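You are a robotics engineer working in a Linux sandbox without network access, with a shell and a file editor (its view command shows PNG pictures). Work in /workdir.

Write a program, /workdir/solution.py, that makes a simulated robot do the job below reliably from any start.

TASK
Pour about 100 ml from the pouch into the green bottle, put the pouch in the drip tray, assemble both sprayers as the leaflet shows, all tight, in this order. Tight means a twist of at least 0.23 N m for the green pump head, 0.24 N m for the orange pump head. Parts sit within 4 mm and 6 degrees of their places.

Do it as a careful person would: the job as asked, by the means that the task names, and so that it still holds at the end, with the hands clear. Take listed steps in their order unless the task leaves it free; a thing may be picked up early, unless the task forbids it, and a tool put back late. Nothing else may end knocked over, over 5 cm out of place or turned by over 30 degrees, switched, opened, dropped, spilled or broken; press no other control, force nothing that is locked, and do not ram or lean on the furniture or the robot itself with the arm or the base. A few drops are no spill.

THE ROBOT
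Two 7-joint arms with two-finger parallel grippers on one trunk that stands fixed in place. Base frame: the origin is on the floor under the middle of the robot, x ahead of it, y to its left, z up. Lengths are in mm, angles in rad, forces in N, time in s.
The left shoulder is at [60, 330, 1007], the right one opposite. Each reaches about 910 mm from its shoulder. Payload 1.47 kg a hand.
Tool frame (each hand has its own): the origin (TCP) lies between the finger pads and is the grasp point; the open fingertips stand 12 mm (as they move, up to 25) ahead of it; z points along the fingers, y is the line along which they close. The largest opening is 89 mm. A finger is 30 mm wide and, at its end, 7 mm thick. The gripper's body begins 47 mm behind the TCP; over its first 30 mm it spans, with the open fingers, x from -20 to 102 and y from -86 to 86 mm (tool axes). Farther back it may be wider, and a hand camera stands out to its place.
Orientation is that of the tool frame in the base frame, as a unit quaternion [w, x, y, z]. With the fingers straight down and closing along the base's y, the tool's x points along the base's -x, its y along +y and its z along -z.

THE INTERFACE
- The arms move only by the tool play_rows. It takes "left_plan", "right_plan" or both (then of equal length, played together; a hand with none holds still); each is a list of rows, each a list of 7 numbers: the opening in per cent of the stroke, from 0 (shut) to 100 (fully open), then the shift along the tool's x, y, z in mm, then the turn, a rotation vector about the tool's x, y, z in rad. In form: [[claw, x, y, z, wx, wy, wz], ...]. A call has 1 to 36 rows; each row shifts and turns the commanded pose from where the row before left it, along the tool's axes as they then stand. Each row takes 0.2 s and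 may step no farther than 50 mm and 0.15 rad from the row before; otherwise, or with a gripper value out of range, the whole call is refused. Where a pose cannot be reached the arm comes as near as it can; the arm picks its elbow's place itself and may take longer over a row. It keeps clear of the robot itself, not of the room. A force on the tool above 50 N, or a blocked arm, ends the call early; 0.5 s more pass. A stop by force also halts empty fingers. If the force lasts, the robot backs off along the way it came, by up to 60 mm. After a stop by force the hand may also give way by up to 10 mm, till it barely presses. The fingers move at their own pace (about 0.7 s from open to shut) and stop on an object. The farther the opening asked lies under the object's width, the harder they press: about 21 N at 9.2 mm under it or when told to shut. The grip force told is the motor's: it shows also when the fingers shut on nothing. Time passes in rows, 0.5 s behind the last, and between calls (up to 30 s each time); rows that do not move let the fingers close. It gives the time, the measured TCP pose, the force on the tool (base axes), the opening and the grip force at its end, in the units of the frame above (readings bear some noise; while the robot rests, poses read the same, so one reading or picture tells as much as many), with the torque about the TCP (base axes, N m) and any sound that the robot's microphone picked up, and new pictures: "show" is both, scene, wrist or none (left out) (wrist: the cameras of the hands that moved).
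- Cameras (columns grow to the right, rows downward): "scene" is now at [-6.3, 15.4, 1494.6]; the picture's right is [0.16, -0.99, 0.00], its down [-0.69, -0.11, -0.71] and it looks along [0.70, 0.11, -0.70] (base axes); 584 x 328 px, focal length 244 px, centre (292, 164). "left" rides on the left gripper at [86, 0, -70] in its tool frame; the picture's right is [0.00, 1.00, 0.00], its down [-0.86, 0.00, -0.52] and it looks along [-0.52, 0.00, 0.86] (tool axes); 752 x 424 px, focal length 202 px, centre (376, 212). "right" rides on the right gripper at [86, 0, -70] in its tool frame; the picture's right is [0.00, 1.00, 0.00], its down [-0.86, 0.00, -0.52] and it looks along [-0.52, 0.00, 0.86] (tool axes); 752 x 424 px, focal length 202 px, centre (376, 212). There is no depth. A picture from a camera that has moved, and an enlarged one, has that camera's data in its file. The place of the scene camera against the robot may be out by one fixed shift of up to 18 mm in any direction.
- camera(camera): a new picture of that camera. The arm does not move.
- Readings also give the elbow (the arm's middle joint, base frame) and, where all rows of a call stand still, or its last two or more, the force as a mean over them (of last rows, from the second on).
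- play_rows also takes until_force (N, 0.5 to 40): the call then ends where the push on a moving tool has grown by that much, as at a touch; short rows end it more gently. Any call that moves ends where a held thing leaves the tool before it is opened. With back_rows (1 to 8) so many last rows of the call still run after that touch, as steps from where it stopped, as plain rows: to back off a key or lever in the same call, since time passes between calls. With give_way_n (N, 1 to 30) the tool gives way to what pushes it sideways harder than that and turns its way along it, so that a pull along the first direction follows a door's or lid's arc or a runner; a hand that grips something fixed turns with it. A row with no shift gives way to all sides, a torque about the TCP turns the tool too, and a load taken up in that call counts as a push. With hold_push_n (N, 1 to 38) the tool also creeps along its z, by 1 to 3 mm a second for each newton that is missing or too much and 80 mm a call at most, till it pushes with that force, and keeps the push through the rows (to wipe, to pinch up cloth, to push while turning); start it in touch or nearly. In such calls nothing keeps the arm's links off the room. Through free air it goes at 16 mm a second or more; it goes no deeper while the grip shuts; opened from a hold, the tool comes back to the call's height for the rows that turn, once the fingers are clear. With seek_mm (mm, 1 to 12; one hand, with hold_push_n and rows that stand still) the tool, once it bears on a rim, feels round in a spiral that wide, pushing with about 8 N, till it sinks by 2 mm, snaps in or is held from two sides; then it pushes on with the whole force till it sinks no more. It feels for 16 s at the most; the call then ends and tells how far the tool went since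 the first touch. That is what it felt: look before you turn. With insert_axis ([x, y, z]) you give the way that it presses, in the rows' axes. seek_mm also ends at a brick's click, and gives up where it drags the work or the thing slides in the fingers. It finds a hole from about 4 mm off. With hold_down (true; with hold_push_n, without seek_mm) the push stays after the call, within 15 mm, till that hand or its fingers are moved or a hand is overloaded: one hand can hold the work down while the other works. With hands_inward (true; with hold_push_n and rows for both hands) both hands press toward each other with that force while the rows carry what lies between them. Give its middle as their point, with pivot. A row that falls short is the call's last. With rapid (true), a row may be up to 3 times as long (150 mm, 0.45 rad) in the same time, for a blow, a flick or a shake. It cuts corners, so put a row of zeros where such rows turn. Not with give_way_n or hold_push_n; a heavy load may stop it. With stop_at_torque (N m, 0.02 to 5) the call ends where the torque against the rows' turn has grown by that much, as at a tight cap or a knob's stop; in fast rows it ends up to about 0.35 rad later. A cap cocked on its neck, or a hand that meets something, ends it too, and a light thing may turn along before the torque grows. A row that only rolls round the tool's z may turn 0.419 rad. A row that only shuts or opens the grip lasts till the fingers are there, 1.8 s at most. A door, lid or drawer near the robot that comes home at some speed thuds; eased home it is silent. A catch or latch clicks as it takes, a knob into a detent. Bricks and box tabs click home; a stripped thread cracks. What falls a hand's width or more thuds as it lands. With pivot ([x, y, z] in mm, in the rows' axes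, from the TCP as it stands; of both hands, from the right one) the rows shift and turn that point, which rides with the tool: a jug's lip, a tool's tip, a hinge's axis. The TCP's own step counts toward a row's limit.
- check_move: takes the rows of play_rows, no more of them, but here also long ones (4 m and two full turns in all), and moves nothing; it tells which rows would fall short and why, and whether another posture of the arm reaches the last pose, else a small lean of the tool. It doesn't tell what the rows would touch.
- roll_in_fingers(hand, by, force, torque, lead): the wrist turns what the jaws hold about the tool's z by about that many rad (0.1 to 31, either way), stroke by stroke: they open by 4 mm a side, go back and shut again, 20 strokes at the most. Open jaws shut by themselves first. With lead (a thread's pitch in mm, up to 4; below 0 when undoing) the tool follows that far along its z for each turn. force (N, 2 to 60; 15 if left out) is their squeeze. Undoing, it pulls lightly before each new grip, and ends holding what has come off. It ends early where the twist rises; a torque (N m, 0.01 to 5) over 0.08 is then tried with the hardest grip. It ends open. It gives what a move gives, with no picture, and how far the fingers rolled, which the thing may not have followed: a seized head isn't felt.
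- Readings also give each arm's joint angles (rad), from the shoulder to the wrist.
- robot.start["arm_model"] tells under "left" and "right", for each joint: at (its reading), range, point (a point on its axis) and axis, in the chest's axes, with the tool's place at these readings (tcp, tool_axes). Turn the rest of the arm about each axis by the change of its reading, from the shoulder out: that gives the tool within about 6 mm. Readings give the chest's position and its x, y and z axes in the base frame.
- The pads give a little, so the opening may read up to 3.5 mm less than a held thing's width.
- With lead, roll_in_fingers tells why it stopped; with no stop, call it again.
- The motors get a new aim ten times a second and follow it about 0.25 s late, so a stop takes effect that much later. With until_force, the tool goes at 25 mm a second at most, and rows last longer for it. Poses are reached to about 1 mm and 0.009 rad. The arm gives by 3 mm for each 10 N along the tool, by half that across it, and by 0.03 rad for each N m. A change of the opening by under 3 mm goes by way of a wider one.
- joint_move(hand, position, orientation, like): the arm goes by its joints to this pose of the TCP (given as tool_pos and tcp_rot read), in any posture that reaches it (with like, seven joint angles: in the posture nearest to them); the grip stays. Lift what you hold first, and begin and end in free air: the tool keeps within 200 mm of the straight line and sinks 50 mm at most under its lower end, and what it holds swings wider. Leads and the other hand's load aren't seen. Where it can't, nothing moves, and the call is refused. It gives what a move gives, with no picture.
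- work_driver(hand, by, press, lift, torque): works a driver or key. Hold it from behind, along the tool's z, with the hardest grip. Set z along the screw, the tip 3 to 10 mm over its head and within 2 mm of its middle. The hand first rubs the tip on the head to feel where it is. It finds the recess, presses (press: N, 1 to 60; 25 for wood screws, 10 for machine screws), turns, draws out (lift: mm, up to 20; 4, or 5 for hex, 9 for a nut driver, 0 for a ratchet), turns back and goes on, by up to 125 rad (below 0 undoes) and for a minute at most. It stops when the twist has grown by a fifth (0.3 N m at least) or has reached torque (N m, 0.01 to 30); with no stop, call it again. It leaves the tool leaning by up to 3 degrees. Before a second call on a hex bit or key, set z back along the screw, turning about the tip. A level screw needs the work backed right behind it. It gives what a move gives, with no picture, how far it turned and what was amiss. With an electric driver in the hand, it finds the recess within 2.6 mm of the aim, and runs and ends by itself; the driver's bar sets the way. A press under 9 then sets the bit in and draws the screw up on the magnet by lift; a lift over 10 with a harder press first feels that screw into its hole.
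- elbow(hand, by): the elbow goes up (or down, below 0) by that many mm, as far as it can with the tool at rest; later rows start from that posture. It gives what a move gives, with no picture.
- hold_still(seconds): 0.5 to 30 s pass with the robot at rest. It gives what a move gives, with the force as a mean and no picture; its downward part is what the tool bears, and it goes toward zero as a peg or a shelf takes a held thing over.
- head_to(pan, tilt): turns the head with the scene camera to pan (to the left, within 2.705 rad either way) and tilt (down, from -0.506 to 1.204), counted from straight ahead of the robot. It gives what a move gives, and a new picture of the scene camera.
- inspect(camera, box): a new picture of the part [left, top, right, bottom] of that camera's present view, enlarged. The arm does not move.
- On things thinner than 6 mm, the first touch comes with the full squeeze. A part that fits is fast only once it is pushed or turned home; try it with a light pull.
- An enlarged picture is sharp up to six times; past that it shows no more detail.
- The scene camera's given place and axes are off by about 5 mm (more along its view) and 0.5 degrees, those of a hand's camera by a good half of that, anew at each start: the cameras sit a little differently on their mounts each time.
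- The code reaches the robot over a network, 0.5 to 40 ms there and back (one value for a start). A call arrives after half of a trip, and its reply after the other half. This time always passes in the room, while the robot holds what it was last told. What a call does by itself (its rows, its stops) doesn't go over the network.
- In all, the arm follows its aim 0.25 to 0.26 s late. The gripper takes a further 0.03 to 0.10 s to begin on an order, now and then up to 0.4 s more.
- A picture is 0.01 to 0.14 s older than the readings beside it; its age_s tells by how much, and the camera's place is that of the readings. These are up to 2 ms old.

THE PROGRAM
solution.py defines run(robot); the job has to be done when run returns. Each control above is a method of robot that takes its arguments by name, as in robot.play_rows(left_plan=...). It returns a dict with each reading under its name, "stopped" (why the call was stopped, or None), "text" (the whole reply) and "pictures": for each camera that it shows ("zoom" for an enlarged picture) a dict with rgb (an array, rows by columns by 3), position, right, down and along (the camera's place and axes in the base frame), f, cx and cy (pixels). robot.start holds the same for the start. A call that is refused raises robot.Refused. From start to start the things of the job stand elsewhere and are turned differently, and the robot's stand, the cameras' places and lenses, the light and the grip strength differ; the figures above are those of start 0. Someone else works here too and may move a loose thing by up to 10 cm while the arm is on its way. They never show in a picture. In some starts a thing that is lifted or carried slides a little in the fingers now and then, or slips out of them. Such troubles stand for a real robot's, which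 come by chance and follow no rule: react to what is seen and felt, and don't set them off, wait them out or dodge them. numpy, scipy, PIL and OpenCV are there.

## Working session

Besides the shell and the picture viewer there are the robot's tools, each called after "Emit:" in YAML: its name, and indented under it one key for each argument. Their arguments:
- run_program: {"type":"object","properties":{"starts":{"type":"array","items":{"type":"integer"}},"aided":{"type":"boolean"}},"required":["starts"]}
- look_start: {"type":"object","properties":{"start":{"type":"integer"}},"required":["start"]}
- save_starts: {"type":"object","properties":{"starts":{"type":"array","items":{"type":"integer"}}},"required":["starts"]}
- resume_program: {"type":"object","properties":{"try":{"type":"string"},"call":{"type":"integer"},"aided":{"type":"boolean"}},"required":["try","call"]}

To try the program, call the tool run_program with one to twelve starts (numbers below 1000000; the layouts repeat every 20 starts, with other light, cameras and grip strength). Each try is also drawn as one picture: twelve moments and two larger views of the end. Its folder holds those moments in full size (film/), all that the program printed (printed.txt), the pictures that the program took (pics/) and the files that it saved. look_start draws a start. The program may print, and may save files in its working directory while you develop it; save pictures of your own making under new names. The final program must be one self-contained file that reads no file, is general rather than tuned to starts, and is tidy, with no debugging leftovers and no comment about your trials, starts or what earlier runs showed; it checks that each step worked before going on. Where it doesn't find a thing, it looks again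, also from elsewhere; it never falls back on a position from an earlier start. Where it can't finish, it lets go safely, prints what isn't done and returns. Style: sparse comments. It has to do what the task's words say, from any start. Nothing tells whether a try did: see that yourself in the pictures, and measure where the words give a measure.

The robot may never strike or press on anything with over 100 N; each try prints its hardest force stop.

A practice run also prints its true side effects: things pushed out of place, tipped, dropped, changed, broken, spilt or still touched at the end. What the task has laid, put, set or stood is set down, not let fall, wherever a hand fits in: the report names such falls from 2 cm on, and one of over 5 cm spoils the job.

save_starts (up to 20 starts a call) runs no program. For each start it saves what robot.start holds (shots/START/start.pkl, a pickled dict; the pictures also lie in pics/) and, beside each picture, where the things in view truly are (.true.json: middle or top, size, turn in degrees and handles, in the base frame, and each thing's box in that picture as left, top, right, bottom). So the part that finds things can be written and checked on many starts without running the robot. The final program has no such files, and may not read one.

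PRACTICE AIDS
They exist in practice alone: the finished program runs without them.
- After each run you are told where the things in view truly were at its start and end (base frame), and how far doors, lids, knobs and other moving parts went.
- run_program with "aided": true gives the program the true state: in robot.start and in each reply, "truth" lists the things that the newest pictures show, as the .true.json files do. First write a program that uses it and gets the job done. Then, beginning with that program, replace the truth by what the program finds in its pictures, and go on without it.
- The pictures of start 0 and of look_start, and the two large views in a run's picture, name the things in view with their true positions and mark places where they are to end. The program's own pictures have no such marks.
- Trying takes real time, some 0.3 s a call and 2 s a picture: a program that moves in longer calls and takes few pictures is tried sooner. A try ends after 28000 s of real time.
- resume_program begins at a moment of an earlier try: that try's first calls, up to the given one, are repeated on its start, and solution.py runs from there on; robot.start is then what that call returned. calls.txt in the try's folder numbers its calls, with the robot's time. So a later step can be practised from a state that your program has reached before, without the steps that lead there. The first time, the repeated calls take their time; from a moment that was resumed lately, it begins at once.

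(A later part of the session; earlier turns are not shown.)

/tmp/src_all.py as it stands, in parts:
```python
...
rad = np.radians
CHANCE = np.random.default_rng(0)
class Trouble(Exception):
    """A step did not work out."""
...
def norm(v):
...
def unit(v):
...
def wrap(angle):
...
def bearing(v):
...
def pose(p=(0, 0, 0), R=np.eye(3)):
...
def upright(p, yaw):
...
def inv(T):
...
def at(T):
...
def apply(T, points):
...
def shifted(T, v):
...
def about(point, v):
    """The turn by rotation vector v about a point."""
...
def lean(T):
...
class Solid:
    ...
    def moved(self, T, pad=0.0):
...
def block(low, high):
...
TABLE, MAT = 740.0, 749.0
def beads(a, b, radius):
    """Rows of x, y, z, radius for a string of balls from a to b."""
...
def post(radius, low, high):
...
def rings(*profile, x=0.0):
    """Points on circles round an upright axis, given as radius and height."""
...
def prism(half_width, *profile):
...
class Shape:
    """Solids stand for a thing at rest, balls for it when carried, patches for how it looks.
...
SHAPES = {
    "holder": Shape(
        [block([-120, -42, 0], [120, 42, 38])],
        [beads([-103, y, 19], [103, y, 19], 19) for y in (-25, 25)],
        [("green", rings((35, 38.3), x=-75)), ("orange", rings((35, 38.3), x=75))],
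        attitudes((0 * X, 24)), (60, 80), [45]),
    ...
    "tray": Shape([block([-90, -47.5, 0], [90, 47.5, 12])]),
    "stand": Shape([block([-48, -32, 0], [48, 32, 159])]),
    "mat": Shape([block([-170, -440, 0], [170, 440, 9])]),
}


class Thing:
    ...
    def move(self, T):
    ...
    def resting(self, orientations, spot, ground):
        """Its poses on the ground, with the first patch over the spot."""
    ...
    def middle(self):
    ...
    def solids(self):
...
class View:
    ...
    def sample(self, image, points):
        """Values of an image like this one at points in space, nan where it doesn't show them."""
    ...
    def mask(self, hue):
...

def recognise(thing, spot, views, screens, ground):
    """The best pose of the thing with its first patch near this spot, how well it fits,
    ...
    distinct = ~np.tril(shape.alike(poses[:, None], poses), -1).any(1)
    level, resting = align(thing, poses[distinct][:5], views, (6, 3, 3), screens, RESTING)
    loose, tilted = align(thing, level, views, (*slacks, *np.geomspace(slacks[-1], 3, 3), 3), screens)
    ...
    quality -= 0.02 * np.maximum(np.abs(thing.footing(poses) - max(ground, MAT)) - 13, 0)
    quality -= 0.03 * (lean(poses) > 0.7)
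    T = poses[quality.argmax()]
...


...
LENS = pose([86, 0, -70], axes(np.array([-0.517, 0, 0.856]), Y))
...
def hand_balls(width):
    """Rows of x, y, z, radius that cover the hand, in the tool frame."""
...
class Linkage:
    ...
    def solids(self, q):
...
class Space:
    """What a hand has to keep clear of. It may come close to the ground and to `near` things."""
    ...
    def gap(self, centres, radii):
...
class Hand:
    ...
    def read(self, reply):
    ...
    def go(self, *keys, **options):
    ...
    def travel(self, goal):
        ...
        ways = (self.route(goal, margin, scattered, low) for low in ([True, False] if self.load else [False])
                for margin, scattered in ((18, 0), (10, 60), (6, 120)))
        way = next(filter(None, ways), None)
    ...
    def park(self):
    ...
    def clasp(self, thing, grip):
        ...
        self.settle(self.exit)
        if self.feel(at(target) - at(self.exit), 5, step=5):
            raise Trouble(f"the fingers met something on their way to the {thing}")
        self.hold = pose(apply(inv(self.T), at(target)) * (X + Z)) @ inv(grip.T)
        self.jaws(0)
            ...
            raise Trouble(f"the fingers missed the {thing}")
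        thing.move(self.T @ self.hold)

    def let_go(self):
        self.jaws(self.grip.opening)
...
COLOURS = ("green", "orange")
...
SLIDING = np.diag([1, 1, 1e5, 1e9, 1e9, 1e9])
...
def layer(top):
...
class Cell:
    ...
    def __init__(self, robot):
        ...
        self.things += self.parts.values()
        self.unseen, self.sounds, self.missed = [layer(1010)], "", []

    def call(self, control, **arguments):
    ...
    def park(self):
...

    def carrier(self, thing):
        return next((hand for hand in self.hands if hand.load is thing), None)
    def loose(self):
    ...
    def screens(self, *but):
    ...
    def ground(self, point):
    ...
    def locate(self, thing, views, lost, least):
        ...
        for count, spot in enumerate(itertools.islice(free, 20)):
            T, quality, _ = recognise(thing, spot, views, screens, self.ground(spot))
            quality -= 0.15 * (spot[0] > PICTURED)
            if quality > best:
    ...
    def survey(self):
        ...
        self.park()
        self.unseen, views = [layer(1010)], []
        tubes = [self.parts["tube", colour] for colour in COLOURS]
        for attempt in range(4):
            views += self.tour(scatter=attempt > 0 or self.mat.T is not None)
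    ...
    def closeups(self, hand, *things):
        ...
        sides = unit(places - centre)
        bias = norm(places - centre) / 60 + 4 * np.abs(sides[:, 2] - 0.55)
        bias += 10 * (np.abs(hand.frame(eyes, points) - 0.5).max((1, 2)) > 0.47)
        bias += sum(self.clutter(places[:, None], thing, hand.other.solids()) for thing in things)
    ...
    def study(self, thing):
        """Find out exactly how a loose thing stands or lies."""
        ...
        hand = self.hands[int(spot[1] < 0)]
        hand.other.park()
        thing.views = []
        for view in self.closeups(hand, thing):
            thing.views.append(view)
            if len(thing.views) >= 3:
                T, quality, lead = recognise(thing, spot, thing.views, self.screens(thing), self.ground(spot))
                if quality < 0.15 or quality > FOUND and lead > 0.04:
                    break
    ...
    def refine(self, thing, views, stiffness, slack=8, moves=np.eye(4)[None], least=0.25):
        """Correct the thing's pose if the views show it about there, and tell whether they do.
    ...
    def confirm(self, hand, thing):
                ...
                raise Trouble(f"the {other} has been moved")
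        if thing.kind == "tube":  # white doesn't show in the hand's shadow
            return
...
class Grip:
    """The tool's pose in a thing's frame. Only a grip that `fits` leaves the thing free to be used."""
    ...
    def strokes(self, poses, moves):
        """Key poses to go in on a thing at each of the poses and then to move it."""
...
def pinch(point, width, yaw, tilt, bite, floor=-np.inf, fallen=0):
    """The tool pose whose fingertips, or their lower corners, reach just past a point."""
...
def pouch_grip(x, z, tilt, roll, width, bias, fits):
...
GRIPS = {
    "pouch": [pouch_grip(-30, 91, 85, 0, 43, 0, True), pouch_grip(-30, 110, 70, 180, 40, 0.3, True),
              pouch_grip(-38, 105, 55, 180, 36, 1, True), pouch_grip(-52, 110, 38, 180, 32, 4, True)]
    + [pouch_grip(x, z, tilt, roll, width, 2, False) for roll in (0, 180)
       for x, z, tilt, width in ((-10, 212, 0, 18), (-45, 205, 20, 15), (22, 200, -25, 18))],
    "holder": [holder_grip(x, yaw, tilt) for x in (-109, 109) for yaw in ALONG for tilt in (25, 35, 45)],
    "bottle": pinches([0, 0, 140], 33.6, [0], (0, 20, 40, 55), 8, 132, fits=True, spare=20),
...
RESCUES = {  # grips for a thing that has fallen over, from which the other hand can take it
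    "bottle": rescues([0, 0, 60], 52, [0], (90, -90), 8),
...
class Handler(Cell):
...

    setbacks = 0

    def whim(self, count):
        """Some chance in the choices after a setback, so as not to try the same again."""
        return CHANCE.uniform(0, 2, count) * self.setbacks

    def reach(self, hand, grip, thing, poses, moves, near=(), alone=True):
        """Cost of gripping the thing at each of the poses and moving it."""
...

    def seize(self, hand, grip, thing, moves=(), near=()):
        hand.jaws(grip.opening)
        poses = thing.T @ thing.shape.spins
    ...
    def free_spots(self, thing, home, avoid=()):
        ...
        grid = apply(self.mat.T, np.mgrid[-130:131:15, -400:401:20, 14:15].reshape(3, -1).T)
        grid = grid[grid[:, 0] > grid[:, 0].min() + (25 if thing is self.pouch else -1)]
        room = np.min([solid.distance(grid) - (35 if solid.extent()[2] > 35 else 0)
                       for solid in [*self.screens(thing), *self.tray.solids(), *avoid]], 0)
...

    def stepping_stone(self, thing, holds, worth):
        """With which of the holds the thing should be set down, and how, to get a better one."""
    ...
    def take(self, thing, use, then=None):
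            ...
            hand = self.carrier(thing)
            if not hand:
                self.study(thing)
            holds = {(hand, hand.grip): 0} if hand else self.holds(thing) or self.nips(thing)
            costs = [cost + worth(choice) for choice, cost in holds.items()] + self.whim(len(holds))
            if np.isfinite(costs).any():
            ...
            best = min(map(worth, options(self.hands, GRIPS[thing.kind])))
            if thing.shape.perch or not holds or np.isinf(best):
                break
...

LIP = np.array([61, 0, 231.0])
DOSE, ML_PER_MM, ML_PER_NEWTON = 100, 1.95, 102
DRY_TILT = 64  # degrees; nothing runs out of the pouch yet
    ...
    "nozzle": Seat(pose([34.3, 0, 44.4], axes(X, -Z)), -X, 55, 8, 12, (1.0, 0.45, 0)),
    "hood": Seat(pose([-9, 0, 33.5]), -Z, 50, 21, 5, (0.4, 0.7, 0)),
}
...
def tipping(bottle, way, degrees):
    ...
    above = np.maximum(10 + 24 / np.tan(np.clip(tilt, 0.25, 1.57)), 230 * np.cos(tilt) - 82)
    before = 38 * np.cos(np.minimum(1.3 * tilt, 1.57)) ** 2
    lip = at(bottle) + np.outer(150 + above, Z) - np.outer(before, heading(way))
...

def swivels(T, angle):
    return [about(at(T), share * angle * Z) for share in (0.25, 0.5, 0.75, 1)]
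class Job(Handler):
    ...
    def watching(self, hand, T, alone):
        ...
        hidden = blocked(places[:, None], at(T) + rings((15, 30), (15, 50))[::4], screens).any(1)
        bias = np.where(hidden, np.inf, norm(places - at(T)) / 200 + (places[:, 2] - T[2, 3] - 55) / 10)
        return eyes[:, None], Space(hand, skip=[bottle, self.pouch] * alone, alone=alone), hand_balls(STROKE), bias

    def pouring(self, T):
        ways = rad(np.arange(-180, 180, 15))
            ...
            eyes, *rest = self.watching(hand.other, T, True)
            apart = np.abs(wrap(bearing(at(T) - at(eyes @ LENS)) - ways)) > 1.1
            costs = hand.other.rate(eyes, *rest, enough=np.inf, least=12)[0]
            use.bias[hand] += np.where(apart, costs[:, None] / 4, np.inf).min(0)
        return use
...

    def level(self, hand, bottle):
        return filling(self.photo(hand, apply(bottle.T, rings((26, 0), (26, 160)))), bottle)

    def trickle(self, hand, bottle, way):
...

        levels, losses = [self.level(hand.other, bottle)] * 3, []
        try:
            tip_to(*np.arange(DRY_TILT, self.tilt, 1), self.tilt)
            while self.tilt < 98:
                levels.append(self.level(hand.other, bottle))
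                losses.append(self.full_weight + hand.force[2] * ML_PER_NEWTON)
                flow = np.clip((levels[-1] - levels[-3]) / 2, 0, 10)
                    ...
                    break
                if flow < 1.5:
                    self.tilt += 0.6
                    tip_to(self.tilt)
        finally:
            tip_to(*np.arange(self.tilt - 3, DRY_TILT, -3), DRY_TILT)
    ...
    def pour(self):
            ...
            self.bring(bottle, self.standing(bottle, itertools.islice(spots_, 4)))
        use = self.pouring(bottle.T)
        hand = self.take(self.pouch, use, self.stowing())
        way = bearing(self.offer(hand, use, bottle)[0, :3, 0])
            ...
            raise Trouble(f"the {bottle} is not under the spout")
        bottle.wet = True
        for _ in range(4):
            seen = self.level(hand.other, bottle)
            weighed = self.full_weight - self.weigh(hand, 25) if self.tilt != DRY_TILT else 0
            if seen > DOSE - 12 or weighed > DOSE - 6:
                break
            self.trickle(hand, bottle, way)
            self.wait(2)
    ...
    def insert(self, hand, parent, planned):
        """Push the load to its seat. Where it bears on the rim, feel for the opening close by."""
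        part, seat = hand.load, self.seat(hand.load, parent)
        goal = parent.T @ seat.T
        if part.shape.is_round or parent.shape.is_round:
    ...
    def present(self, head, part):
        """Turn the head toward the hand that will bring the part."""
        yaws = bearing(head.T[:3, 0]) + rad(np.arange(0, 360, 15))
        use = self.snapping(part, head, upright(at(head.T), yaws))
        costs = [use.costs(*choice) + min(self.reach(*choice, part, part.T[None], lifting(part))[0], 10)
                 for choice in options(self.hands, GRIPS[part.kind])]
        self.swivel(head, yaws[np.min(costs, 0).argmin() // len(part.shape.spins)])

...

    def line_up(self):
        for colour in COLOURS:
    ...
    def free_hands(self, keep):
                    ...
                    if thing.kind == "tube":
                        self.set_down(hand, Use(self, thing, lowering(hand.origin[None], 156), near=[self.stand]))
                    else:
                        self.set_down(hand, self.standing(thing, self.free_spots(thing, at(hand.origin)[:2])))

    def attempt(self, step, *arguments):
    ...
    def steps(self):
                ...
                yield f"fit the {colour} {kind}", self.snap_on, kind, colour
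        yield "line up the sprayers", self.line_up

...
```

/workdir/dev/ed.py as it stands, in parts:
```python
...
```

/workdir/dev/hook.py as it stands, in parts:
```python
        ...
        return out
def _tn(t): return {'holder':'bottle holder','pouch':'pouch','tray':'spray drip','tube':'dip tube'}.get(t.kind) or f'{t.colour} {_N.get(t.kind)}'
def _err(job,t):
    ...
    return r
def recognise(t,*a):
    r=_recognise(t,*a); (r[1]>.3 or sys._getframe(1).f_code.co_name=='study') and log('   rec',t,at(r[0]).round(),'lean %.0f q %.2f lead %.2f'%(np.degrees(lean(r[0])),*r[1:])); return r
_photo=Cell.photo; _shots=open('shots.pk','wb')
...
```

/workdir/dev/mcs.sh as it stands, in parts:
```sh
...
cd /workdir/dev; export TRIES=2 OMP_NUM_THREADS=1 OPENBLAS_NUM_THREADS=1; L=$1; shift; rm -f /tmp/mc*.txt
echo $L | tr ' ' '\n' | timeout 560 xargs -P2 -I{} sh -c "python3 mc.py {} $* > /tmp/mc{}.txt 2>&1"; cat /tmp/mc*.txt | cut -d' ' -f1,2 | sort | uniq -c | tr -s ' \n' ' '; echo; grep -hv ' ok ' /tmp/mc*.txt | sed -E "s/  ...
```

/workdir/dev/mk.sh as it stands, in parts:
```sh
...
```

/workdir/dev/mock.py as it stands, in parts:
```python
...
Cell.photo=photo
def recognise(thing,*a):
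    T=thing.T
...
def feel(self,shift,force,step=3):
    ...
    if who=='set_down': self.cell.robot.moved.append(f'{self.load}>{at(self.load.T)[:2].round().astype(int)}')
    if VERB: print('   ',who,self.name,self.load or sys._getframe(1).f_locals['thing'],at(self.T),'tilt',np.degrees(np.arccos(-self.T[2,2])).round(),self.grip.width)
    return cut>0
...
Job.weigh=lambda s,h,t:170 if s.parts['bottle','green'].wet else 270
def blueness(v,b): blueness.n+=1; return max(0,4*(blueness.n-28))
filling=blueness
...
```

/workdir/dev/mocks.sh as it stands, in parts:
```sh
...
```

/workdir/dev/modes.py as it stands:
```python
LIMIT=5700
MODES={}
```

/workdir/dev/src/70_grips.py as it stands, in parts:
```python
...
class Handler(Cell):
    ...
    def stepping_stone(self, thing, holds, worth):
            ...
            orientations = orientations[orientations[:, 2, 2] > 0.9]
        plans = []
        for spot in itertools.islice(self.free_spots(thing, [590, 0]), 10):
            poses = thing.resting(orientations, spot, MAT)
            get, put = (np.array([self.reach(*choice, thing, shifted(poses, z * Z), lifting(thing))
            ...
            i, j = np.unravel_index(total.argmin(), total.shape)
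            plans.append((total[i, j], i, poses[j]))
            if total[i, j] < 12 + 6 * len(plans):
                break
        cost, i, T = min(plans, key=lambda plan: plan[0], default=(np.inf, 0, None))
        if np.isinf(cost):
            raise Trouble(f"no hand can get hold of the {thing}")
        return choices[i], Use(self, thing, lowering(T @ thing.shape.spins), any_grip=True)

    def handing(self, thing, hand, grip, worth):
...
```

```bash
cd /workdir/dev; python3 - <<'E'
from ed import sub
sub('20','''    "stand": Shape([block([-48, -32, 0], [48, 32, 159])]),''','''    "stand": Shape(
        [block([-48, -32, 0], [48, 32, 159])],
        [beads([x, y, 20], [x, y, 142], 20) for x in (-30, 30) for y in (-14, 14)]
        + [beads([-42, y, 8], [42, y, 8], 8) for y in (-26, 26)]),''')
sub('35','''def recognise(thing, spot, views, screens, ground):''','''def recognise(thing, spot, views, screens, ground, close):''',
'''poses[distinct][:5], views''','''poses[distinct][:10 if close else 5], views''',
'''    quality -= 0.03 * (lean(poses) > 0.7)''','''    quality -= (0.15 if thing.kind == "nozzle" and not close else 0.03) * (lean(poses) > 0.7)''')
sub('50','''((18, 0), (10, 60), (6, 120)))''','''[(18, 0), (10, 60), (6, 120)] + [(5, 200)] * (0 if low else 2))''',
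'''        if self.feel(at(target) - at(self.exit), 5, step=5):
            raise Trouble(f"the fingers met something on their way to the {thing}")
''','''        way = at(target) - at(self.exit)
        if self.feel(way, 5, step=5):
            if (at(target) - at(self.T)) @ unit(way) > 3.5:
                raise Trouble(f"the fingers met something on their way to the {thing}")
            self.go(shifted(self.aim, -1.2 * unit(way)))
''',
'''        thing.move(self.T @ self.hold)

    def let_go''','''        T = self.T @ self.hold
        thing.move(upright([*at(T)[:2], thing.T[2, 3]], bearing(T[:3, 0])) if thing.parent else T)

    def let_go''')
sub('60','''        self.unseen, self.sounds, self.missed = [layer(1010)], "", []
''','''        self.tubes = [self.parts["tube", colour] for colour in COLOURS]
        self.unseen, self.sounds, self.missed, self.setbacks = [layer(1010)], "", [], 0
''',
'''    def carrier(self, thing):''','''    def whim(self, count):
        """Some chance in the choices after a setback, so as not to try the same again."""
        return CHANCE.uniform(0, 2, count) * self.setbacks

    def carrier(self, thing):''',
'''screens, self.ground(spot))
            quality -= 0.15''','''screens, self.ground(spot), close=False)
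            quality -= 0.15''',
'''        self.unseen, views = [layer(1010)], []
        tubes = [self.parts["tube", colour] for colour in COLOURS]
''','''        self.unseen, views, tubes = [layer(1010)], [], self.tubes
''',
'''4 * np.abs(sides[:, 2] - 0.55)
''','''4 * np.abs(sides[:, 2] - 0.55) + self.whim(len(eyes))
''',
'''            if len(thing.views) >= 3:
                T, quality, lead = recognise(thing, spot, thing.views, self.screens(thing), self.ground(spot))
''','''            if len(thing.views) >= 3 + self.setbacks // 2:
                T, quality, lead = recognise(thing, spot, thing.views, self.screens(thing), self.ground(spot), close=True)
''',
'''        if thing.kind == "tube":  # white doesn't show in the hand's shadow''','''        if thing.kind in ("tube", "stand"):  # their colours don't show in the hand's shadow''')
sub('70','''    "pouch": [pouch_grip(-30, 91, 85, 0, 43, 0, True), pouch_grip(-30, 110, 70, 180, 40, 0.3, True),
              pouch_grip(-38, 105, 55, 180, 36, 1, True), pouch_grip(-52, 110, 38, 180, 32, 4, True)]
    + [pouch_grip(x, z, tilt, roll, width, 2, False) for roll in (0, 180)
       for x, z, tilt, width in ((-10, 212, 0, 18), (-45, 205, 20, 15), (22, 200, -25, 18))],
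''','''    "pouch": [pouch_grip(-27, 91, 85, 0, 43, 0, True), pouch_grip(-28, 96, 70, 180, 42, 0.5, True),
              pouch_grip(-28, 110, 70, 180, 40, 1.2, True)]
    + [pouch_grip(x, z, tilt, roll, width, 2, False) for roll in (0, 180) for x, z, tilt, width in (
        (-10, 212, 0, 18), (-45, 205, 20, 15), (22, 200, -25, 18), (-32, 190, 70, 22), (32, 190, -70, 22))],
    "stand": [Grip(about(157 * Z, rad(slant) * X) @ pinch(157 * Z, 52, yaw, 0, 12), 52, abs(slant) / 2, True, spare=36)
              for yaw in ACROSS for slant in (0, 4, -4, 8, -8)],
''',
'''    setbacks = 0

    def whim(self, count):
        """Some chance in the choices after a setback, so as not to try the same again."""
        return CHANCE.uniform(0, 2, count) * self.setbacks
''','''    stand_home = None
''',
'''    def seize(self, hand, grip, thing, moves=(), near=()):
''','''    def make_way(self, thing):
        """Lift the emptied tube stand aside if that lets a hand get at the thing, and give the holds then."""
        stand, present = self.stand, self.stand.T

        def frees(T):
            stand.T = T
            holds, stand.T = self.holds(thing), present
            return bool(holds)

        if thing is stand or not all(tube.parent for tube in self.tubes) or not frees(None):
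            return {}
        places = self.free_spots(stand, at(present)[:2], [post(70, 0, 100).moved(pose(thing.middle() - 50 * Z))])
        poses = np.array(list(itertools.islice(filter(frees, (pose(spot, present[:3, :3]) for spot in places)), 8)))
        if len(poses):
            self.stand_home = present if self.stand_home is None else self.stand_home
            self.bring(stand, Use(self, stand, lowering(poses), np.arange(len(poses)) / 2))
        return self.holds(thing)

    def access(self, thing):
        return self.holds(thing) or self.make_way(thing) or self.nips(thing)

    def seize(self, hand, grip, thing, moves=(), near=()):
        swept = np.vstack([hand_balls(width) for width in np.linspace(hand.width, grip.opening, 5)])
        if Space(hand).gap(apply(hand.T, swept[:, :3]), swept[:, 3]) < 8:
            hand.park()
''',
'''        grid = grid[grid[:, 0] > grid[:, 0].min() + (25 if thing is self.pouch else -1)]
''','''        if thing in (self.pouch, self.stand):
            grid = grid[(np.abs(apply(inv(self.mat.T), grid)[:, :2]) < [110, 370]).all(1)]
''',
'''            if not hand:
                self.study(thing)
            holds = {(hand, hand.grip): 0} if hand else self.holds(thing) or self.nips(thing)
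''','''            if not hand and thing.patches:
                self.study(thing)
            holds = {(hand, hand.grip): 0} if hand else self.access(thing)
''',
'''            if thing.shape.perch or not holds or np.isinf(best):''','''            if thing.shape.perch or thing is self.stand or not holds or np.isinf(best):''')
sub('80','''LIP = np.array([61, 0, 231.0])
''','''LIP, PURPLE_CORNER = np.array([[61, 0, 231.0], [53, 0, 233.0]])
''',
'''Seat(pose([-9, 0, 33.5])''','''Seat(pose([-7.5, 0, 33.5])''',
'''    before = 38 * np.cos''','''    before = 4.5 + 34 * np.cos''',
'''def swivels(T, angle):''','''def swung(view, hand):
    """The pouch's pose, by where the view shows its corner, and by how many degrees it has swung in the fingers."""
    T, patch = hand.load.T, np.mgrid[-17:18:2, :1, -17:18:2].reshape(3, -1).T
    inside = (patch[:, 0] < 0) & (patch[:, 2] < 0)
    degrees, slide = np.mgrid[-12:12.1:0.25, -8:9].reshape(2, -1)
    poses = about(apply(hand.T, 20 * Z), np.outer(rad(degrees), T[:3, 1])) @ T @ pose(np.outer(slide, Z))
    seen = view.sample(view.mask("purple") > view.mask("blue"), apply(poses, PURPLE_CORNER + patch)) > 0
    score = seen[:, inside].mean(1) - 1.5 * seen[:, ~inside].mean(1) - np.abs(slide) / 100
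    best = score.argmax()
    return (poses[best], degrees[best]) if score[best] > 0.8 else (T, 0)


def swivels(T, angle):''',
'''(places[:, 2] - T[2, 3] - 55) / 10)
''','''(places[:, 2] - T[2, 3] - 55) / 10)
        if not alone:
            bias += 5 * (unit(places - at(T)) @ unit(self.pouch.T[:3, 2] * (X + Y))) ** 2
''',
'''            apart = np.abs(wrap(bearing(at(T) - at(eyes @ LENS)) - ways)) > 1.1
''','''            apart = np.abs(wrap(bearing(at(T) - at(eyes @ LENS)) - ways))
''',
'''np.where(apart, costs[:, None] / 4, np.inf).min(0)''','''np.where(apart > 1.1, costs[:, None] / 4 + 2 * (apart > 2.35), np.inf).min(0)''',
'''    def level(self, hand, bottle):
        return filling(self.photo(hand, apply(bottle.T, rings((26, 0), (26, 160)))), bottle)
''','''    def watch(self, hand, bottle):
        return self.photo(hand, apply(bottle.T, rings((26, 0), (26, 185))))
''',
'''        levels, losses = [self.level(hand.other, bottle)] * 3, []
''','''        levels, losses = [filling(self.watch(hand.other, bottle), bottle)] * 3, []
''',
'''            while self.tilt < 98:
                levels.append(self.level(hand.other, bottle))
''','''            while self.tilt < 98 and len(levels) < 200:
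                view = self.watch(hand.other, bottle)
                levels.append(filling(view, bottle))
''',
'''                if flow < 1.5:
                    self.tilt += 0.6
                    tip_to(self.tilt)
''','''                T, degrees = swung(view, hand)
                astray = norm(apply(T, LIP) - apply(self.pouch.T, LIP)) > 1.8
                if astray:
                    hand.hold, self.tilt = inv(hand.T) @ T, self.tilt + degrees
                if flow < 1.5:
                    self.tilt += 0.6 if self.tilt > DRY_TILT + 8 or levels[-1] else 2
                if astray or flow < 1.5:
                    tip_to(self.tilt)
''',
'''        use = self.pouring(bottle.T)
        hand = self.take''','''        bottle.T = bottle.resting(np.eye(4), bottle.middle(), self.ground(bottle.middle()))
        use = self.pouring(bottle.T)
        hand = self.take''',
'''        bottle.wet = True
        for _ in range(4):
            seen = self.level(hand.other, bottle)
            weighed = self.full_weight - self.weigh(hand, 25) if self.tilt != DRY_TILT else 0
            if seen > DOSE - 12 or weighed > DOSE - 6:
                break
''','''        self.refine(bottle, [view], 3 * SLIDING, 4)
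        for _ in range(4):
            seen = filling(self.watch(hand.other, bottle), bottle)
            weighed = self.full_weight - self.weigh(hand, 25) if bottle.wet else 0
            if seen > DOSE - 12 or weighed > DOSE - 6:
                break
            bottle.wet = True
''',
'''        part, seat = hand.load, self.seat(hand.load, parent)
        goal = parent.T''','''        hand.other.park()
        part, seat = hand.load, self.seat(hand.load, parent)
        goal = parent.T''',
'''        yaws = bearing(head.T[:3, 0]) + rad(np.arange(0, 360, 15))
''','''        holds = self.access(part)
        yaws = bearing(head.T[:3, 0]) + rad(np.arange(0, 360, 15))
''',
'''        costs = [use.costs(*choice) + min(self.reach(*choice, part, part.T[None], lifting(part))[0], 10)
                 for choice in options(self.hands, GRIPS[part.kind])]
''','''        costs = [use.costs(hand, grip) + min(holds.get((hand, grip), np.inf), 7 if hand in dict(list(holds)) else 12)
                 for hand, grip in options(self.hands, GRIPS[part.kind])]
''',
'''    def line_up(self):''','''    def return_stand(self):
        if self.stand_home is not None:
            self.bring(self.stand, Use(self, self.stand, lowering(self.stand_home[None])))

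    def line_up(self):''',
'''                        self.set_down(hand, Use(self, thing, lowering(hand.origin[None], 156), near=[self.stand]))
''','''                        self.set_down(hand, Use(self, thing, lowering(hand.origin[None], 156), near=[self.stand]))
                    elif thing is self.stand:
                        self.set_down(hand, Use(self, thing, lowering(hand.origin[None])))
''',
'''        yield "line up the sprayers"''','''        yield "leave the tube stand in its place", self.return_stand
        yield "line up the sprayers"''')
s=open('mock.py').read()
s=s.replace("def recognise(thing,*a):","def swung(v,h): return h.load.T,0\ndef recognise(thing,*a,**k):")
s=s.replace("    if VERB: print('   ',who","    if who=='clasp' and sys._getframe(1).f_locals['thing'].kind in('pouch','stand'): k_=sys._getframe(1).f_locals['thing'].kind; self.cell.robot.moved.append(k_[0].upper()+self.name[0]+str(GRIPS[k_].index(self.grip)))\n    if VERB: print('   ',who")
s=s.replace("4*(blueness.n-28)","4*(blueness.n-18)")
open('mock.py','w').write(s)
s=open('hook.py').read()
s=s.replace("def recognise(t,*a):\n    r=_recognise(t,*a);","_swung=swung\ndef swung(v,h):\n    r=_swung(v,h); log('   swung %.1f lip %s tilt %.1f'%(r[1],(apply(r[0],LIP)-apply(h.load.T,LIP)).round(1),np.degrees(lean(r[0]))) if r[0] is not h.load.T else '   swung ?'); return r\ndef recognise(t,*a,**k):\n    r=_recognise(t,*a,**k);")
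s=s.replace("'tube':'dip tube'}","'tube':'dip tube','stand':'tube stand'}")
open('hook.py','w').write(s)
E
time ./mocks.sh 15 19 12 2 4 6 2>&1 | cut -c1-250
```

```text
 6 Setback: no hand can get hold of the orange nozzle.
 1 Not done: fit the orange nozzle, fit the orange hood, leave the tube s
 1 == 15: calls 896 t 1673 pics 236 uns 0 cpu 70 Pl11 pouch>[ 639 -130] Pl1 pouch>[850 300] green head>[ 655 -230] green trigger>[610 269] holder>[620   0] green head>[640 190] Sr6 stand>[ 655 -270]
 2 Setback: the right arm has no room or reach.
 1 == 19: calls 1032 t 1911 pics 251 uns 0 cpu 56 green bottle>[ 590 -110] Pl0 pouch>[800 300] green bottle>[ 575 -290] orange bottle>[605 270] holder>[620 -40] orange trigger>[666 150] Sr5 stand>[ 620 -270] orange nozzle>[ 725 -370] orange nozzle>[6
 1 == 12: calls 1075 t 2013 pics 257 uns 0 cpu 57 orange hood>[ 563 -186] green bottle>[559 -67] Pl3 pouch>[670 199] Pl1 pouch>[770 309] green bottle>[ 570 -366] holder>[620   0] orange trigger>[ 596 -265] green head>[ 638 -184] orange head>[670 198]
 1 == 2: calls 969 t 1790 pics 236 uns 0 cpu 45 orange hood>[ 591 -264] Pl1 pouch>[807 203] orange trigger>[ 666 -226] holder>[635   0] green nozzle>[691 334] green head>[ 562 -184] orange head>[569 196] green trigger>[569 197]
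 1 == 4: calls 947 t 1753 pics 235 uns 0 cpu 44 orange hood>[ 575 -250] Pl10 pouch>[ 635 -131] Pr3 pouch>[664 -90] Pl1 pouch>[800 300] orange nozzle>[680 270] holder>[635 -20] orange trigger>[560 171]
 3 Setback: the left arm has no room or reach.
 1 == 6: calls 971 t 1795 pics 237 uns 0 cpu 42 orange trigger>[ 574 -264] Pl3 pouch>[588 -42] Pl1 pouch>[789 215] green hood>[619 317] holder>[605  20] green trigger>[ 574 -362] green nozzle>[627 224]
real	2m50.664s
user	5m14.387s
sys	0m3.951s
```

```bash
cd /workdir/dev; python3 - <<'E'
from ed import sub
sub('70','''        def frees(T):
            stand.T = T
            holds, stand.T = self.holds(thing), present
            return bool(holds)

        if thing is stand or not all(tube.parent for tube in self.tubes) or not frees(None):
            return {}
        places = self.free_spots(stand, at(present)[:2], [post(70, 0, 100).moved(pose(thing.middle() - 50 * Z))])
        poses = np.array(list(itertools.islice(filter(frees, (pose(spot, present[:3, :3]) for spot in places)), 8)))
        if len(poses):
            self.stand_home = present if self.stand_home is None else self.stand_home
            self.bring(stand, Use(self, stand, lowering(poses), np.arange(len(poses)) / 2))
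        return self.holds(thing)
''','''        def choices(T):
            stand.T = T
            count, stand.T = len(self.holds(thing)), present
            return count

        if thing is stand or not all(tube.parent for tube in self.tubes) or not choices(None):
            return {}
        places = self.free_spots(stand, at(present)[:2], [self.holder.shape.solids[0].moved(self.holder.T, 110)])
        poses = np.array([pose([*spot[:2], MAT], present[:3, :3]) for spot in itertools.islice(places, 16)])
        counts = np.array([choices(T) for T in poses])
        if counts.any():
            self.stand_home = present if self.stand_home is None else self.stand_home
            self.bring(stand, Use(self, stand, lowering(poses), np.arange(len(poses)) / 4 - 20 * counts / counts.max()))
        return self.holds(thing)
''')
E
cat > /tmp/q.py <<'E'
import sys; sys.path.insert(0,'/workdir/dev')
from mock import *
j,o=upto(6)
E
(python3 /tmp/q.py &  ./mocks.sh 15; wait; ./mocks.sh 19 39 ) 2>&1 | cut -c1-350
```

```text
Setback: the left arm has no room or reach. ['attempt:2211', 'snap_on:2165', 'take:1751', 'set_down:1639', 'begin:1524', 'begin:1003']
 1 == 15: calls 995 t 1826 pics 241 uns 0 cpu 47 Pl11 pouch>[ 639 -130] Pl1 pouch>[850 300] green head>[ 655 -230] green trigger>[610 269] holder>[620   0] green head>[640 190] Sr6 stand>[ 715 -330] orange nozzle>[ 610 -210] orange hood>[ 610 -210] Sr6 stand>[ 760 -270]
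 6 Setback: no hand can get hold of the orange nozzle.
 1 Not done: fit the orange nozzle, fit the orange hood, leave the tube s
 1 == 19: calls 962 t 1802 pics 248 uns 0 cpu 90 green bottle>[ 590 -110] Pl0 pouch>[800 300] green bottle>[ 575 -290] orange bottle>[605 270] holder>[620 -40] orange trigger>[666 150] Sr0 stand>[ 665 -330]
 6 Setback: no hand can get hold of the orange nozzle.
 1 Not done: fit the orange nozzle, fit the orange hood, leave the tube s
 1 == 39: calls 952 t 1775 pics 244 uns 0 cpu 95 green bottle>[575 170] Pl1 pouch>[800 300] orange bottle>[605 310] holder>[635   0] green trigger>[574 189] Sr5 stand>[ 665 -330]
```

```bash
cd /workdir/dev; cat > /tmp/q.py <<'E'
import sys; sys.path.insert(0,'/workdir/dev')
import mock
from mock import *
from builtins import print
j,o=upto(6)
b=o['begin']; t=o['take']; print(t.thing,at(t.thing.T),'costs',b.costs,'bias',b.bias,at(b.strokes[0]),np.degrees(np.arccos(-b.strokes[0,0,2,2])),t.hand.q,b.firsts[np.isfinite(b.costs)])
E
cat > /tmp/q2.py <<'E'
import sys; sys.path.insert(0,'/workdir/dev')
import mock
from mock import *
from builtins import print
j,o=upto(19)
s=o['stepping_stone']; G=GRIPS['nozzle']; print([(h.name[0],G.index(g) if g in G else -1) for h,g in s.choices]); print(s.now,s.later); print([(round(c,1),at(T).round()) for c,i,T in s.plans])
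print([(str(t),at(t.T).round()) for t in j.loose()],[np.degrees(bearing(j.parts['head',c].T[:3,0])) for c in COLOURS],at(j.parts['head','orange'].T))
E
(python3 /tmp/q.py &  python3 /tmp/q2.py; wait ) 2>&1 | sed 's/np.float64//g; s/array//g' | cut -c1-650
```

```text
Setback: the left arm has no room or reach. ['attempt:2211', 'snap_on:2165', 'take:1751', 'set_down:1639', 'begin:1524', 'begin:1003']
green nozzle [550. 447. 811.] costs [inf inf inf inf inf inf inf inf inf inf inf inf] bias [0. 0. 0. 0. 0. 0. 0. 0. 0. 0. 0. 0.] [[ 535.6 -146.9  802.9]
 [ 535.6 -146.9  763.9]
 [ 503.8 -115.1  763.9]] 90.00000000000001 [ 0.9  0.4 -0.4  2.1 -0.8  0.9  2.3] []
Setback: no hand can get hold of the orange nozzle. ['attempt:2211', 'snap_on:2165', 'take:1749', 'stepping_stone:1692']
[('r', 4), ('r', 5), ('l', 0), ('l', 1), ('l', 2), ('l', 3), ('l', 4), ('l', 5), ('l', 6), ('l', 7), ('l', 8), ('l', 9), ('l', 10), ('r', 0), ('r', 1), ('r', 2), ('r', 3), ('r', 6), ('r', 7), ('r', 8), ('r', 9), ('r', 10)]
[2.  1.3 inf inf inf inf inf inf inf inf inf inf inf inf inf inf inf inf inf inf inf inf] [inf inf inf inf inf inf inf inf inf inf inf inf inf inf 2.7 3.4 inf inf inf inf inf inf]
[((inf), ([665., 150., 749.])), ((inf), ([590., 170., 749.])), ((inf), ([635., 190., 749.])), ((inf), ([560., 210., 749.])), ((inf), ([680., 210., 749.])), ((inf), ([605., 230., 749.])), ((inf), ([ 560., -210.,  749.])), ((inf), ([695., 110., 749.])), ((inf), ([650., 250., 749.])), ((inf), ([560., 130., 749.]))]
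[('orange hood', ([ 523., -386.,  749.])), ('orange nozzle', ([ 796., -272.,  749.]))] [(157.48810415459883), (-67.5118958453858)] [ 639.4 -112.4  891.7]
```

```bash
cd /workdir/dev; python3 - <<'E'
from ed import sub
sub('70','''        places = self.free_spots(stand, at(present)[:2], [self.holder.shape.solids[0].moved(self.holder.T, 110)])
        poses = np.array([pose([*spot[:2], MAT], present[:3, :3]) for spot in itertools.islice(places, 16)])
        counts = np.array([choices(T) for T in poses])
        if counts.any():
            self.stand_home = present if self.stand_home is None else self.stand_home
            self.bring(stand, Use(self, stand, lowering(poses), np.arange(len(poses)) / 4 - 20 * counts / counts.max()))
''','''        poses = shifted(present, np.mgrid[-100:1:50, -240:241:40, :1].reshape(3, -1).T)
        grounds = np.array([[self.ground(corner) for corner in apply(T, prism(42, (-58, 0), (58, 0)))] for T in poses])
        poses[:, 2, 3] = grounds[:, 0]
        poses = poses[(np.ptp(grounds, axis=1) == 0) & (np.abs(poses[:, 1, 3]) < 540)]
        counts = np.array([choices(T) for T in poses])
        if counts.any():
            self.stand_home = present if self.stand_home is None else self.stand_home
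            bias = -20 * counts / counts.max() - norm(at(poses) - at(self.holder.T)) / 100
            self.bring(stand, Use(self, stand, lowering(poses), bias))
''',
'''        if thing in (self.pouch, self.stand):
            grid = grid[(np.abs(apply(inv(self.mat.T), grid)[:, :2]) < [110, 370]).all(1)]
''','''        grid = grid[grid[:, 0] > grid[:, 0].min() + (25 if thing is self.pouch else -1)]
''',
'''        plans = []
        for spot in itertools.islice(self.free_spots(thing, [590, 0]), 10):
''','''        best, plan = np.inf, None
        for count, spot in enumerate(itertools.islice(self.free_spots(thing, [590, thing.T[1, 3] / 4]), 30)):
''',
'''            plans.append((total[i, j], i, poses[j]))
            if total[i, j] < 12 + 6 * len(plans):
                break
        cost, i, T = min(plans, key=lambda plan: plan[0], default=(np.inf, 0, None))
        if np.isinf(cost):
            raise Trouble(f"no hand can get hold of the {thing}")
        return choices[i], Use(self, thing, lowering(T @ thing.shape.spins), any_grip=True)
''','''            stone = Use(self, thing, lowering(poses[j] @ thing.shape.spins), any_grip=True)
            if total[i, j] < best and np.isfinite(stone.costs(*choices[i]).min()):
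                best, plan = total[i, j], (choices[i], stone)
            if best < 18 + 6 * count:
                break
        if not plan:
            raise Trouble(f"no hand can get hold of the {thing}")
        return plan
''')
E
time ./mocks.sh 15 19 39 6 0 1 3 5 7 8 9 10 11 13 14 16 17 18 2>&1 | sed -E 's/ (green|orange) / /g; s/>\[[^]]*\]//g; s/ pics.*cpu/ /' | cut -c1-200
```

```text
 1 == 15: calls 997 t 1829  45 Pl11 pouch Pl1 pouch head trigger holder head Sr6 stand nozzle Sr6 stand
 6 Setback: no hand can get hold of the nozzle.
 1 Not done: fit the nozzle, fit the hood, leave the tube s
 1 == 19: calls 940 t 1755  150 bottle Pl0 pouch bottle bottle holder trigger Sr0 stand
 6 Setback: no hand can get hold of the nozzle.
 1 Not done: fit the nozzle, fit the hood, leave the tube s
 1 == 39: calls 960 t 1784  149 bottle Pl1 pouch bottle holder trigger Sr0 stand
 1 == 6: calls 957 t 1756  39 trigger Pl3 pouch Pl1 pouch hood holder trigger nozzle
 1 == 0: calls 935 t 1710  58 Pl1 pouch head holder hood trigger trigger
 1    UNSOUND right ['go', 'withdraw', 'let_go', 'swivel'] [0.01, 0.39, 0.51, 1.5, -0.2, 1.3, -2.99]
 1 == 1: calls 977 t 1784  37 bottle Pl2 pouch bottle nozzle holder head
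 1 == 3: calls 969 t 1763  43 trigger Pl1 pouch head nozzle holder head trigger
 1 == 5: calls 1042 t 1919  47 Pl2 pouch Pl0 pouch bottle head nozzle trigger holder head head
 1 == 7: calls 916 t 1685  37 hood Pl1 pouch holder head HIGH:trigger
 1 == 8: calls 954 t 1742  36 head bottle Pl1 pouch bottle holder HIGH:trigger
 1 == 9: calls 924 t 1699  56 Pl1 pouch trigger holder hood nozzle
 1 == 10: calls 1101 t 2042  50 hood nozzle bottle Pl3 pouch Pl1 pouch head holder trigger head
 1 == 11: calls 1002 t 1853  41 nozzle Pl8 pouch Pl2 pouch head trigger trigger holder
 6 Setback: no hand can get hold of the nozzle.
 1 Not done: fit the nozzle, fit the hood, fit the tri
 1 == 13: calls 812 t 1522  129 Pl8 pouch Pl1 pouch head nozzle nozzle holder head head
 1 == 14: calls 963 t 1765  57 Pl4 pouch Pl1 pouch trigger holder head hood
 1 == 16: calls 876 t 1583  34 Pl2 pouch nozzle holder nozzle
real	9m30.267s
user	16m48.865s
sys	0m11.027s
```

View /workdir/runs/053_start19/film.png

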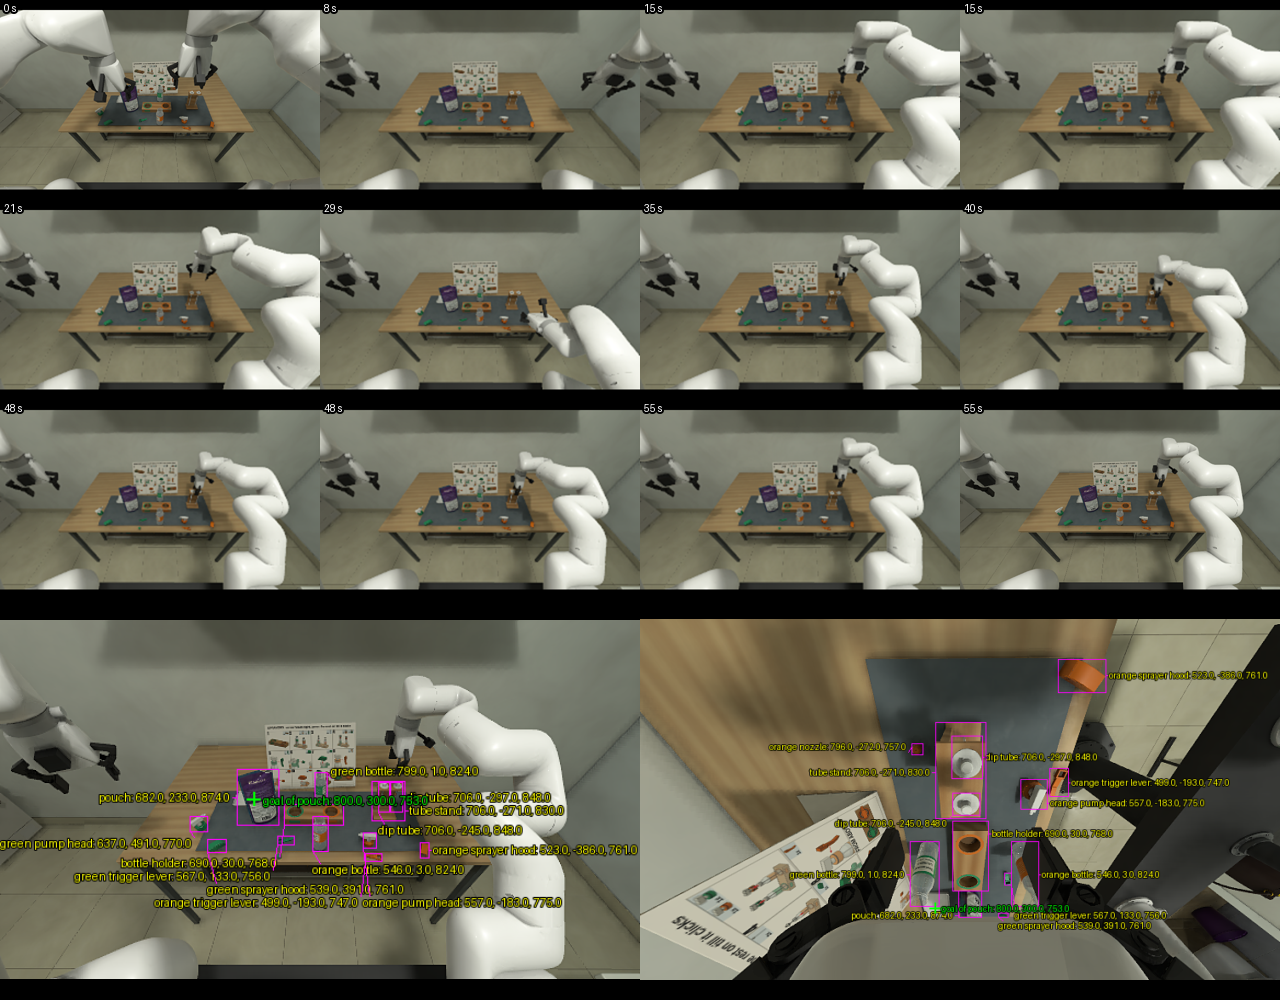

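```bash
cd /workdir/dev; cat >> mock.py <<'E'
def save(j,o,name):
    "pickle a mock job for rl.state"
    g=globals(); known={**{k:g[k] for k in('Job','Hand','Thing','Solid','View','Linkage','Grip')},**{'S'+k:v for k,v in SHAPES.items()},**{f'G{k}{i}':x for k,v in {**GRIPS,**{'r'+k:v for k,v in RESCUES.items()},'b':BODY_GRIPS,'h':HEAD_GRIPS}.items() for i,x in enumerate(v)}}
    ids={id(v):k for k,v in known.items()}
    class P(pickle.Pickler):
        def persistent_id(s,o): return 'none' if isinstance(o,Robot) else ids.get(id(o))
    P(open('/workdir/runs/../tmp/'+name+'.pk','wb')).dump((0,j.__dict__))
E
cat > /tmp/q2.py <<'E'
import sys; sys.path.insert(0,'/workdir/dev')
import mock
from mock import *
from builtins import print
n=int(sys.argv[1]); j,o=upto(n); save(j,o,f'm{n}')
s=o['stepping_stone']; G=GRIPS['nozzle']; print(n,s.thing,[(h.name[0],G.index(g) if g in G else -1,round(a,1),round(b,1)) for (h,g),a,b in zip(s.choices,s.now,s.later) if min(a,b)<99],s.count)
print([(str(t),at(t.T).round()) for t in j.loose()+[j.stand,j.holder]],[np.degrees(bearing(j.parts['head',c].T[:3,0])).round() for c in COLOURS])
th=s.thing
for spot in itertools.islice(j.free_spots(th,[590,th.T[1,3]/4]),8):
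    poses=th.resting(th.shape.stances,spot,MAT)
    get,put=(np.array([j.reach(*c,th,shifted(poses,z*Z),lifting(th)) for c in s.choices]) for z in(0,6))
    print(spot.round(),(put+s.now[:,None]).min(0),(get+s.later[:,None]).min(0))
E
export OMP_NUM_THREADS=1 OPENBLAS_NUM_THREADS=1; (python3 /tmp/q2.py 13 >/tmp/a.txt &  python3 /tmp/q2.py 19; wait; cat /tmp/a.txt ) 2>&1 | sed 's/np.float64//g; s/array//g' | cut -c1-450
```

```text
Setback: no hand can get hold of the orange nozzle. ['attempt:2214', 'snap_on:2168', 'take:1752', 'stepping_stone:1695']
19 orange nozzle [('r', 3, (1.9), (inf)), ('r', 4, (1.5), (inf)), ('r', 5, (1.1), (inf)), ('r', 6, (1.6), (inf)), ('r', 1, (inf), (2.5)), ('r', 2, (inf), (2.2))] 29
[('orange hood', ([ 523., -386.,  749.])), ('orange nozzle', ([ 796., -272.,  749.])), ('stand', ([ 660., -510.,  740.])), ('holder', ([620., -40., 749.]))] [(157.0), (-53.0)]
[ 575. -230.  754.] [2.2 inf inf inf inf inf inf inf inf inf] [inf inf 4.9 4.6 4.5 5.6 4.6 4.8 4.9 5.2]
[ 620. -250.  754.] [2.2 inf inf inf inf inf inf inf inf inf] [inf inf 4.9 4.6 4.5 4.4 5.2 4.8 4.8 4.8]
[ 665. -250.  754.] [2.2 inf inf inf inf inf inf inf inf inf] [inf inf 4.9 4.6 4.5 4.4 5.2 4.7 4.8 4.8]
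[ 710. -230.  754.] [2.2 inf inf inf inf inf inf inf inf inf] [inf inf 4.9 4.6 4.5 4.4 4.5 5.  4.8 4.8]
[ 590. -290.  754.] [2.2 inf inf inf inf inf inf inf inf inf] [inf inf 4.8 4.6 4.5 4.4 4.6 4.8 4.8 4.8]
[665. 150. 754.] [4.9 inf inf inf inf inf inf inf inf inf] [inf inf inf inf inf inf inf inf inf inf]
[590. 170. 754.] [2.4 inf inf inf inf inf inf inf inf inf] [inf inf inf inf inf inf inf inf inf inf]
[ 695. -290.  754.] [2.2 inf inf inf inf inf inf inf inf inf] [inf inf 4.8 4.6 4.5 4.4 4.5 4.8 4.8 4.8]
Setback: no hand can get hold of the green nozzle. ['attempt:2214', 'snap_on:2168', 'take:1752', 'stepping_stone:1695']
13 green nozzle [('r', 0, (0.9), (inf)), ('r', 3, (1.6), (inf)), ('r', 4, (1.2), (inf)), ('r', 5, (1.2), (inf)), ('r', 6, (1.9), (inf)), ('r', 1, (inf), (2.6)), ('r', 2, (inf), (3.0))] 29
[('green hood', ([514.,   7., 749.])), ('orange hood', ([ 760., -484.,  749.])), ('orange trigger', ([ 775., -263.,  749.])), ('green nozzle', ([ 560., -370.,  749.])), ('orange nozzle', ([ 560., -230.,  749.])), ('stand', ([ 710., -370.,  749.])), ('holder', ([635., -20., 749.]))] [(-53.0), (-23.0)]
[ 635. -230.  754.] [1.7 inf inf inf inf inf inf inf inf inf] [inf inf 5.6 5.3 5.4 5.3 5.4 5.6 5.  4.9]
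[ 560. -150.  754.] [1.8 inf inf inf inf inf inf inf inf inf] [inf inf 5.  5.5 5.5 5.8 5.4 5.2 5.5 6.2]
[ 695. -210.  754.] [1.7 inf inf inf inf inf inf inf inf inf] [inf inf inf 5.5 5.4 5.3 6.3 5.1 5.  4.9]
[560. -70. 754.] [1.7 inf inf inf inf inf inf inf inf inf] [inf inf inf 6.1 6.6 6.3 6.4 5.8 5.8 5.1]
[ 605. -190.  754.] [1.9 inf inf inf inf inf inf inf inf inf] [inf inf 5.9 5.3 5.8 5.8 5.4 5.7 5.1 6.1]
[ 560. -310.  754.] [1.7 inf inf inf inf inf inf inf inf inf] [inf inf 5.1 5.3 5.9 5.3 5.3 5.1 5.1 4.9]
[560. 170. 754.] [2.4 inf inf inf inf inf inf inf inf inf] [inf inf 6.7 7.7 inf inf inf 8.1 7.5 6.7]
[ 605. -270.  754.] [1.7 inf inf inf inf inf inf inf inf inf] [inf inf 5.1 5.3 5.3 5.3 5.5 5.6 5.  5. ]
```

```bash
cd /workdir/dev; python3 - <<'E'
from ed import sub
sub('80','''        holds = self.access(part)
        yaws =''','''        def fetching(hand, grip):
            from_above = (part.T @ part.shape.spins @ grip.T)[:, 2, 2].min() < -0.6
            regripping = 17 - 5 * from_above - 5 * any(hand is able for able, _ in holds)
            return min(holds.get((hand, grip), np.inf), regripping)

        holds = self.access(part)
        yaws =''',
'''        costs = [use.costs(hand, grip) + min(holds.get((hand, grip), np.inf), 7 if hand in dict(list(holds)) else 12)
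                 for hand, grip in options(self.hands, GRIPS[part.kind])]
''','''        costs = [use.costs(*choice) + fetching(*choice) for choice in options(self.hands, GRIPS[part.kind])]
''')
E
cat > mq.sh <<'E'
#!/bin/bash
TRIES=3 /workdir/dev/mocks.sh "$@" 2>&1 | sed -E 's/ (green|orange) / /g; s/>\[[^]]*\]//g; s/ pics.*cpu/ /' | cut -c1-170
E
chmod +x mq.sh; time ./mq.sh 19 13 17 18 39 12
```

```text
 1 == 19: calls 990 t 1821  58 bottle Pl0 pouch bottle bottle holder trigger Sr0 stand nozzle Sr0 stand
 1 == 13: calls 1085 t 2015  56 Pl8 pouch Pl1 pouch head nozzle nozzle holder head head nozzle trigger hood
 1 == 17: calls 1017 t 1865  51 Pl3 pouch Pl1 pouch bottle head holder trigger head head
 1 == 18: calls 936 t 1698  42 Pl3 pouch Pl2 pouch head holder trigger nozzle
 1 == 39: calls 968 t 1774  62 bottle Pl1 pouch bottle holder trigger Sr0 stand nozzle Sr0 stand
 1 == 12: calls 1055 t 1970  53 hood bottle Pl3 pouch Pl1 pouch bottle holder trigger head head nozzle
real	2m56.089s
user	5m21.902s
sys	0m4.502s
```

```bash
cd /workdir/dev; sed -i 's/LIMIT=5700/LIMIT=6000/' modes.py; ./mk.sh; rm -rf /tmp/src_054; cp -r src /tmp/src_054; mkdir -p /tmp/bg; rm -f /tmp/bg/*; export OMP_NUM_THREADS=1 OPENBLAS_NUM_THREADS=1; (TRIES=4 nohup nice -n 19 sh -c 'for n in $(seq 20 69); do python3 mock.py $n > /tmp/bg/$n.txt 2>&1; done' >/dev/null 2>&1 &)
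```

```text
(no output)
```

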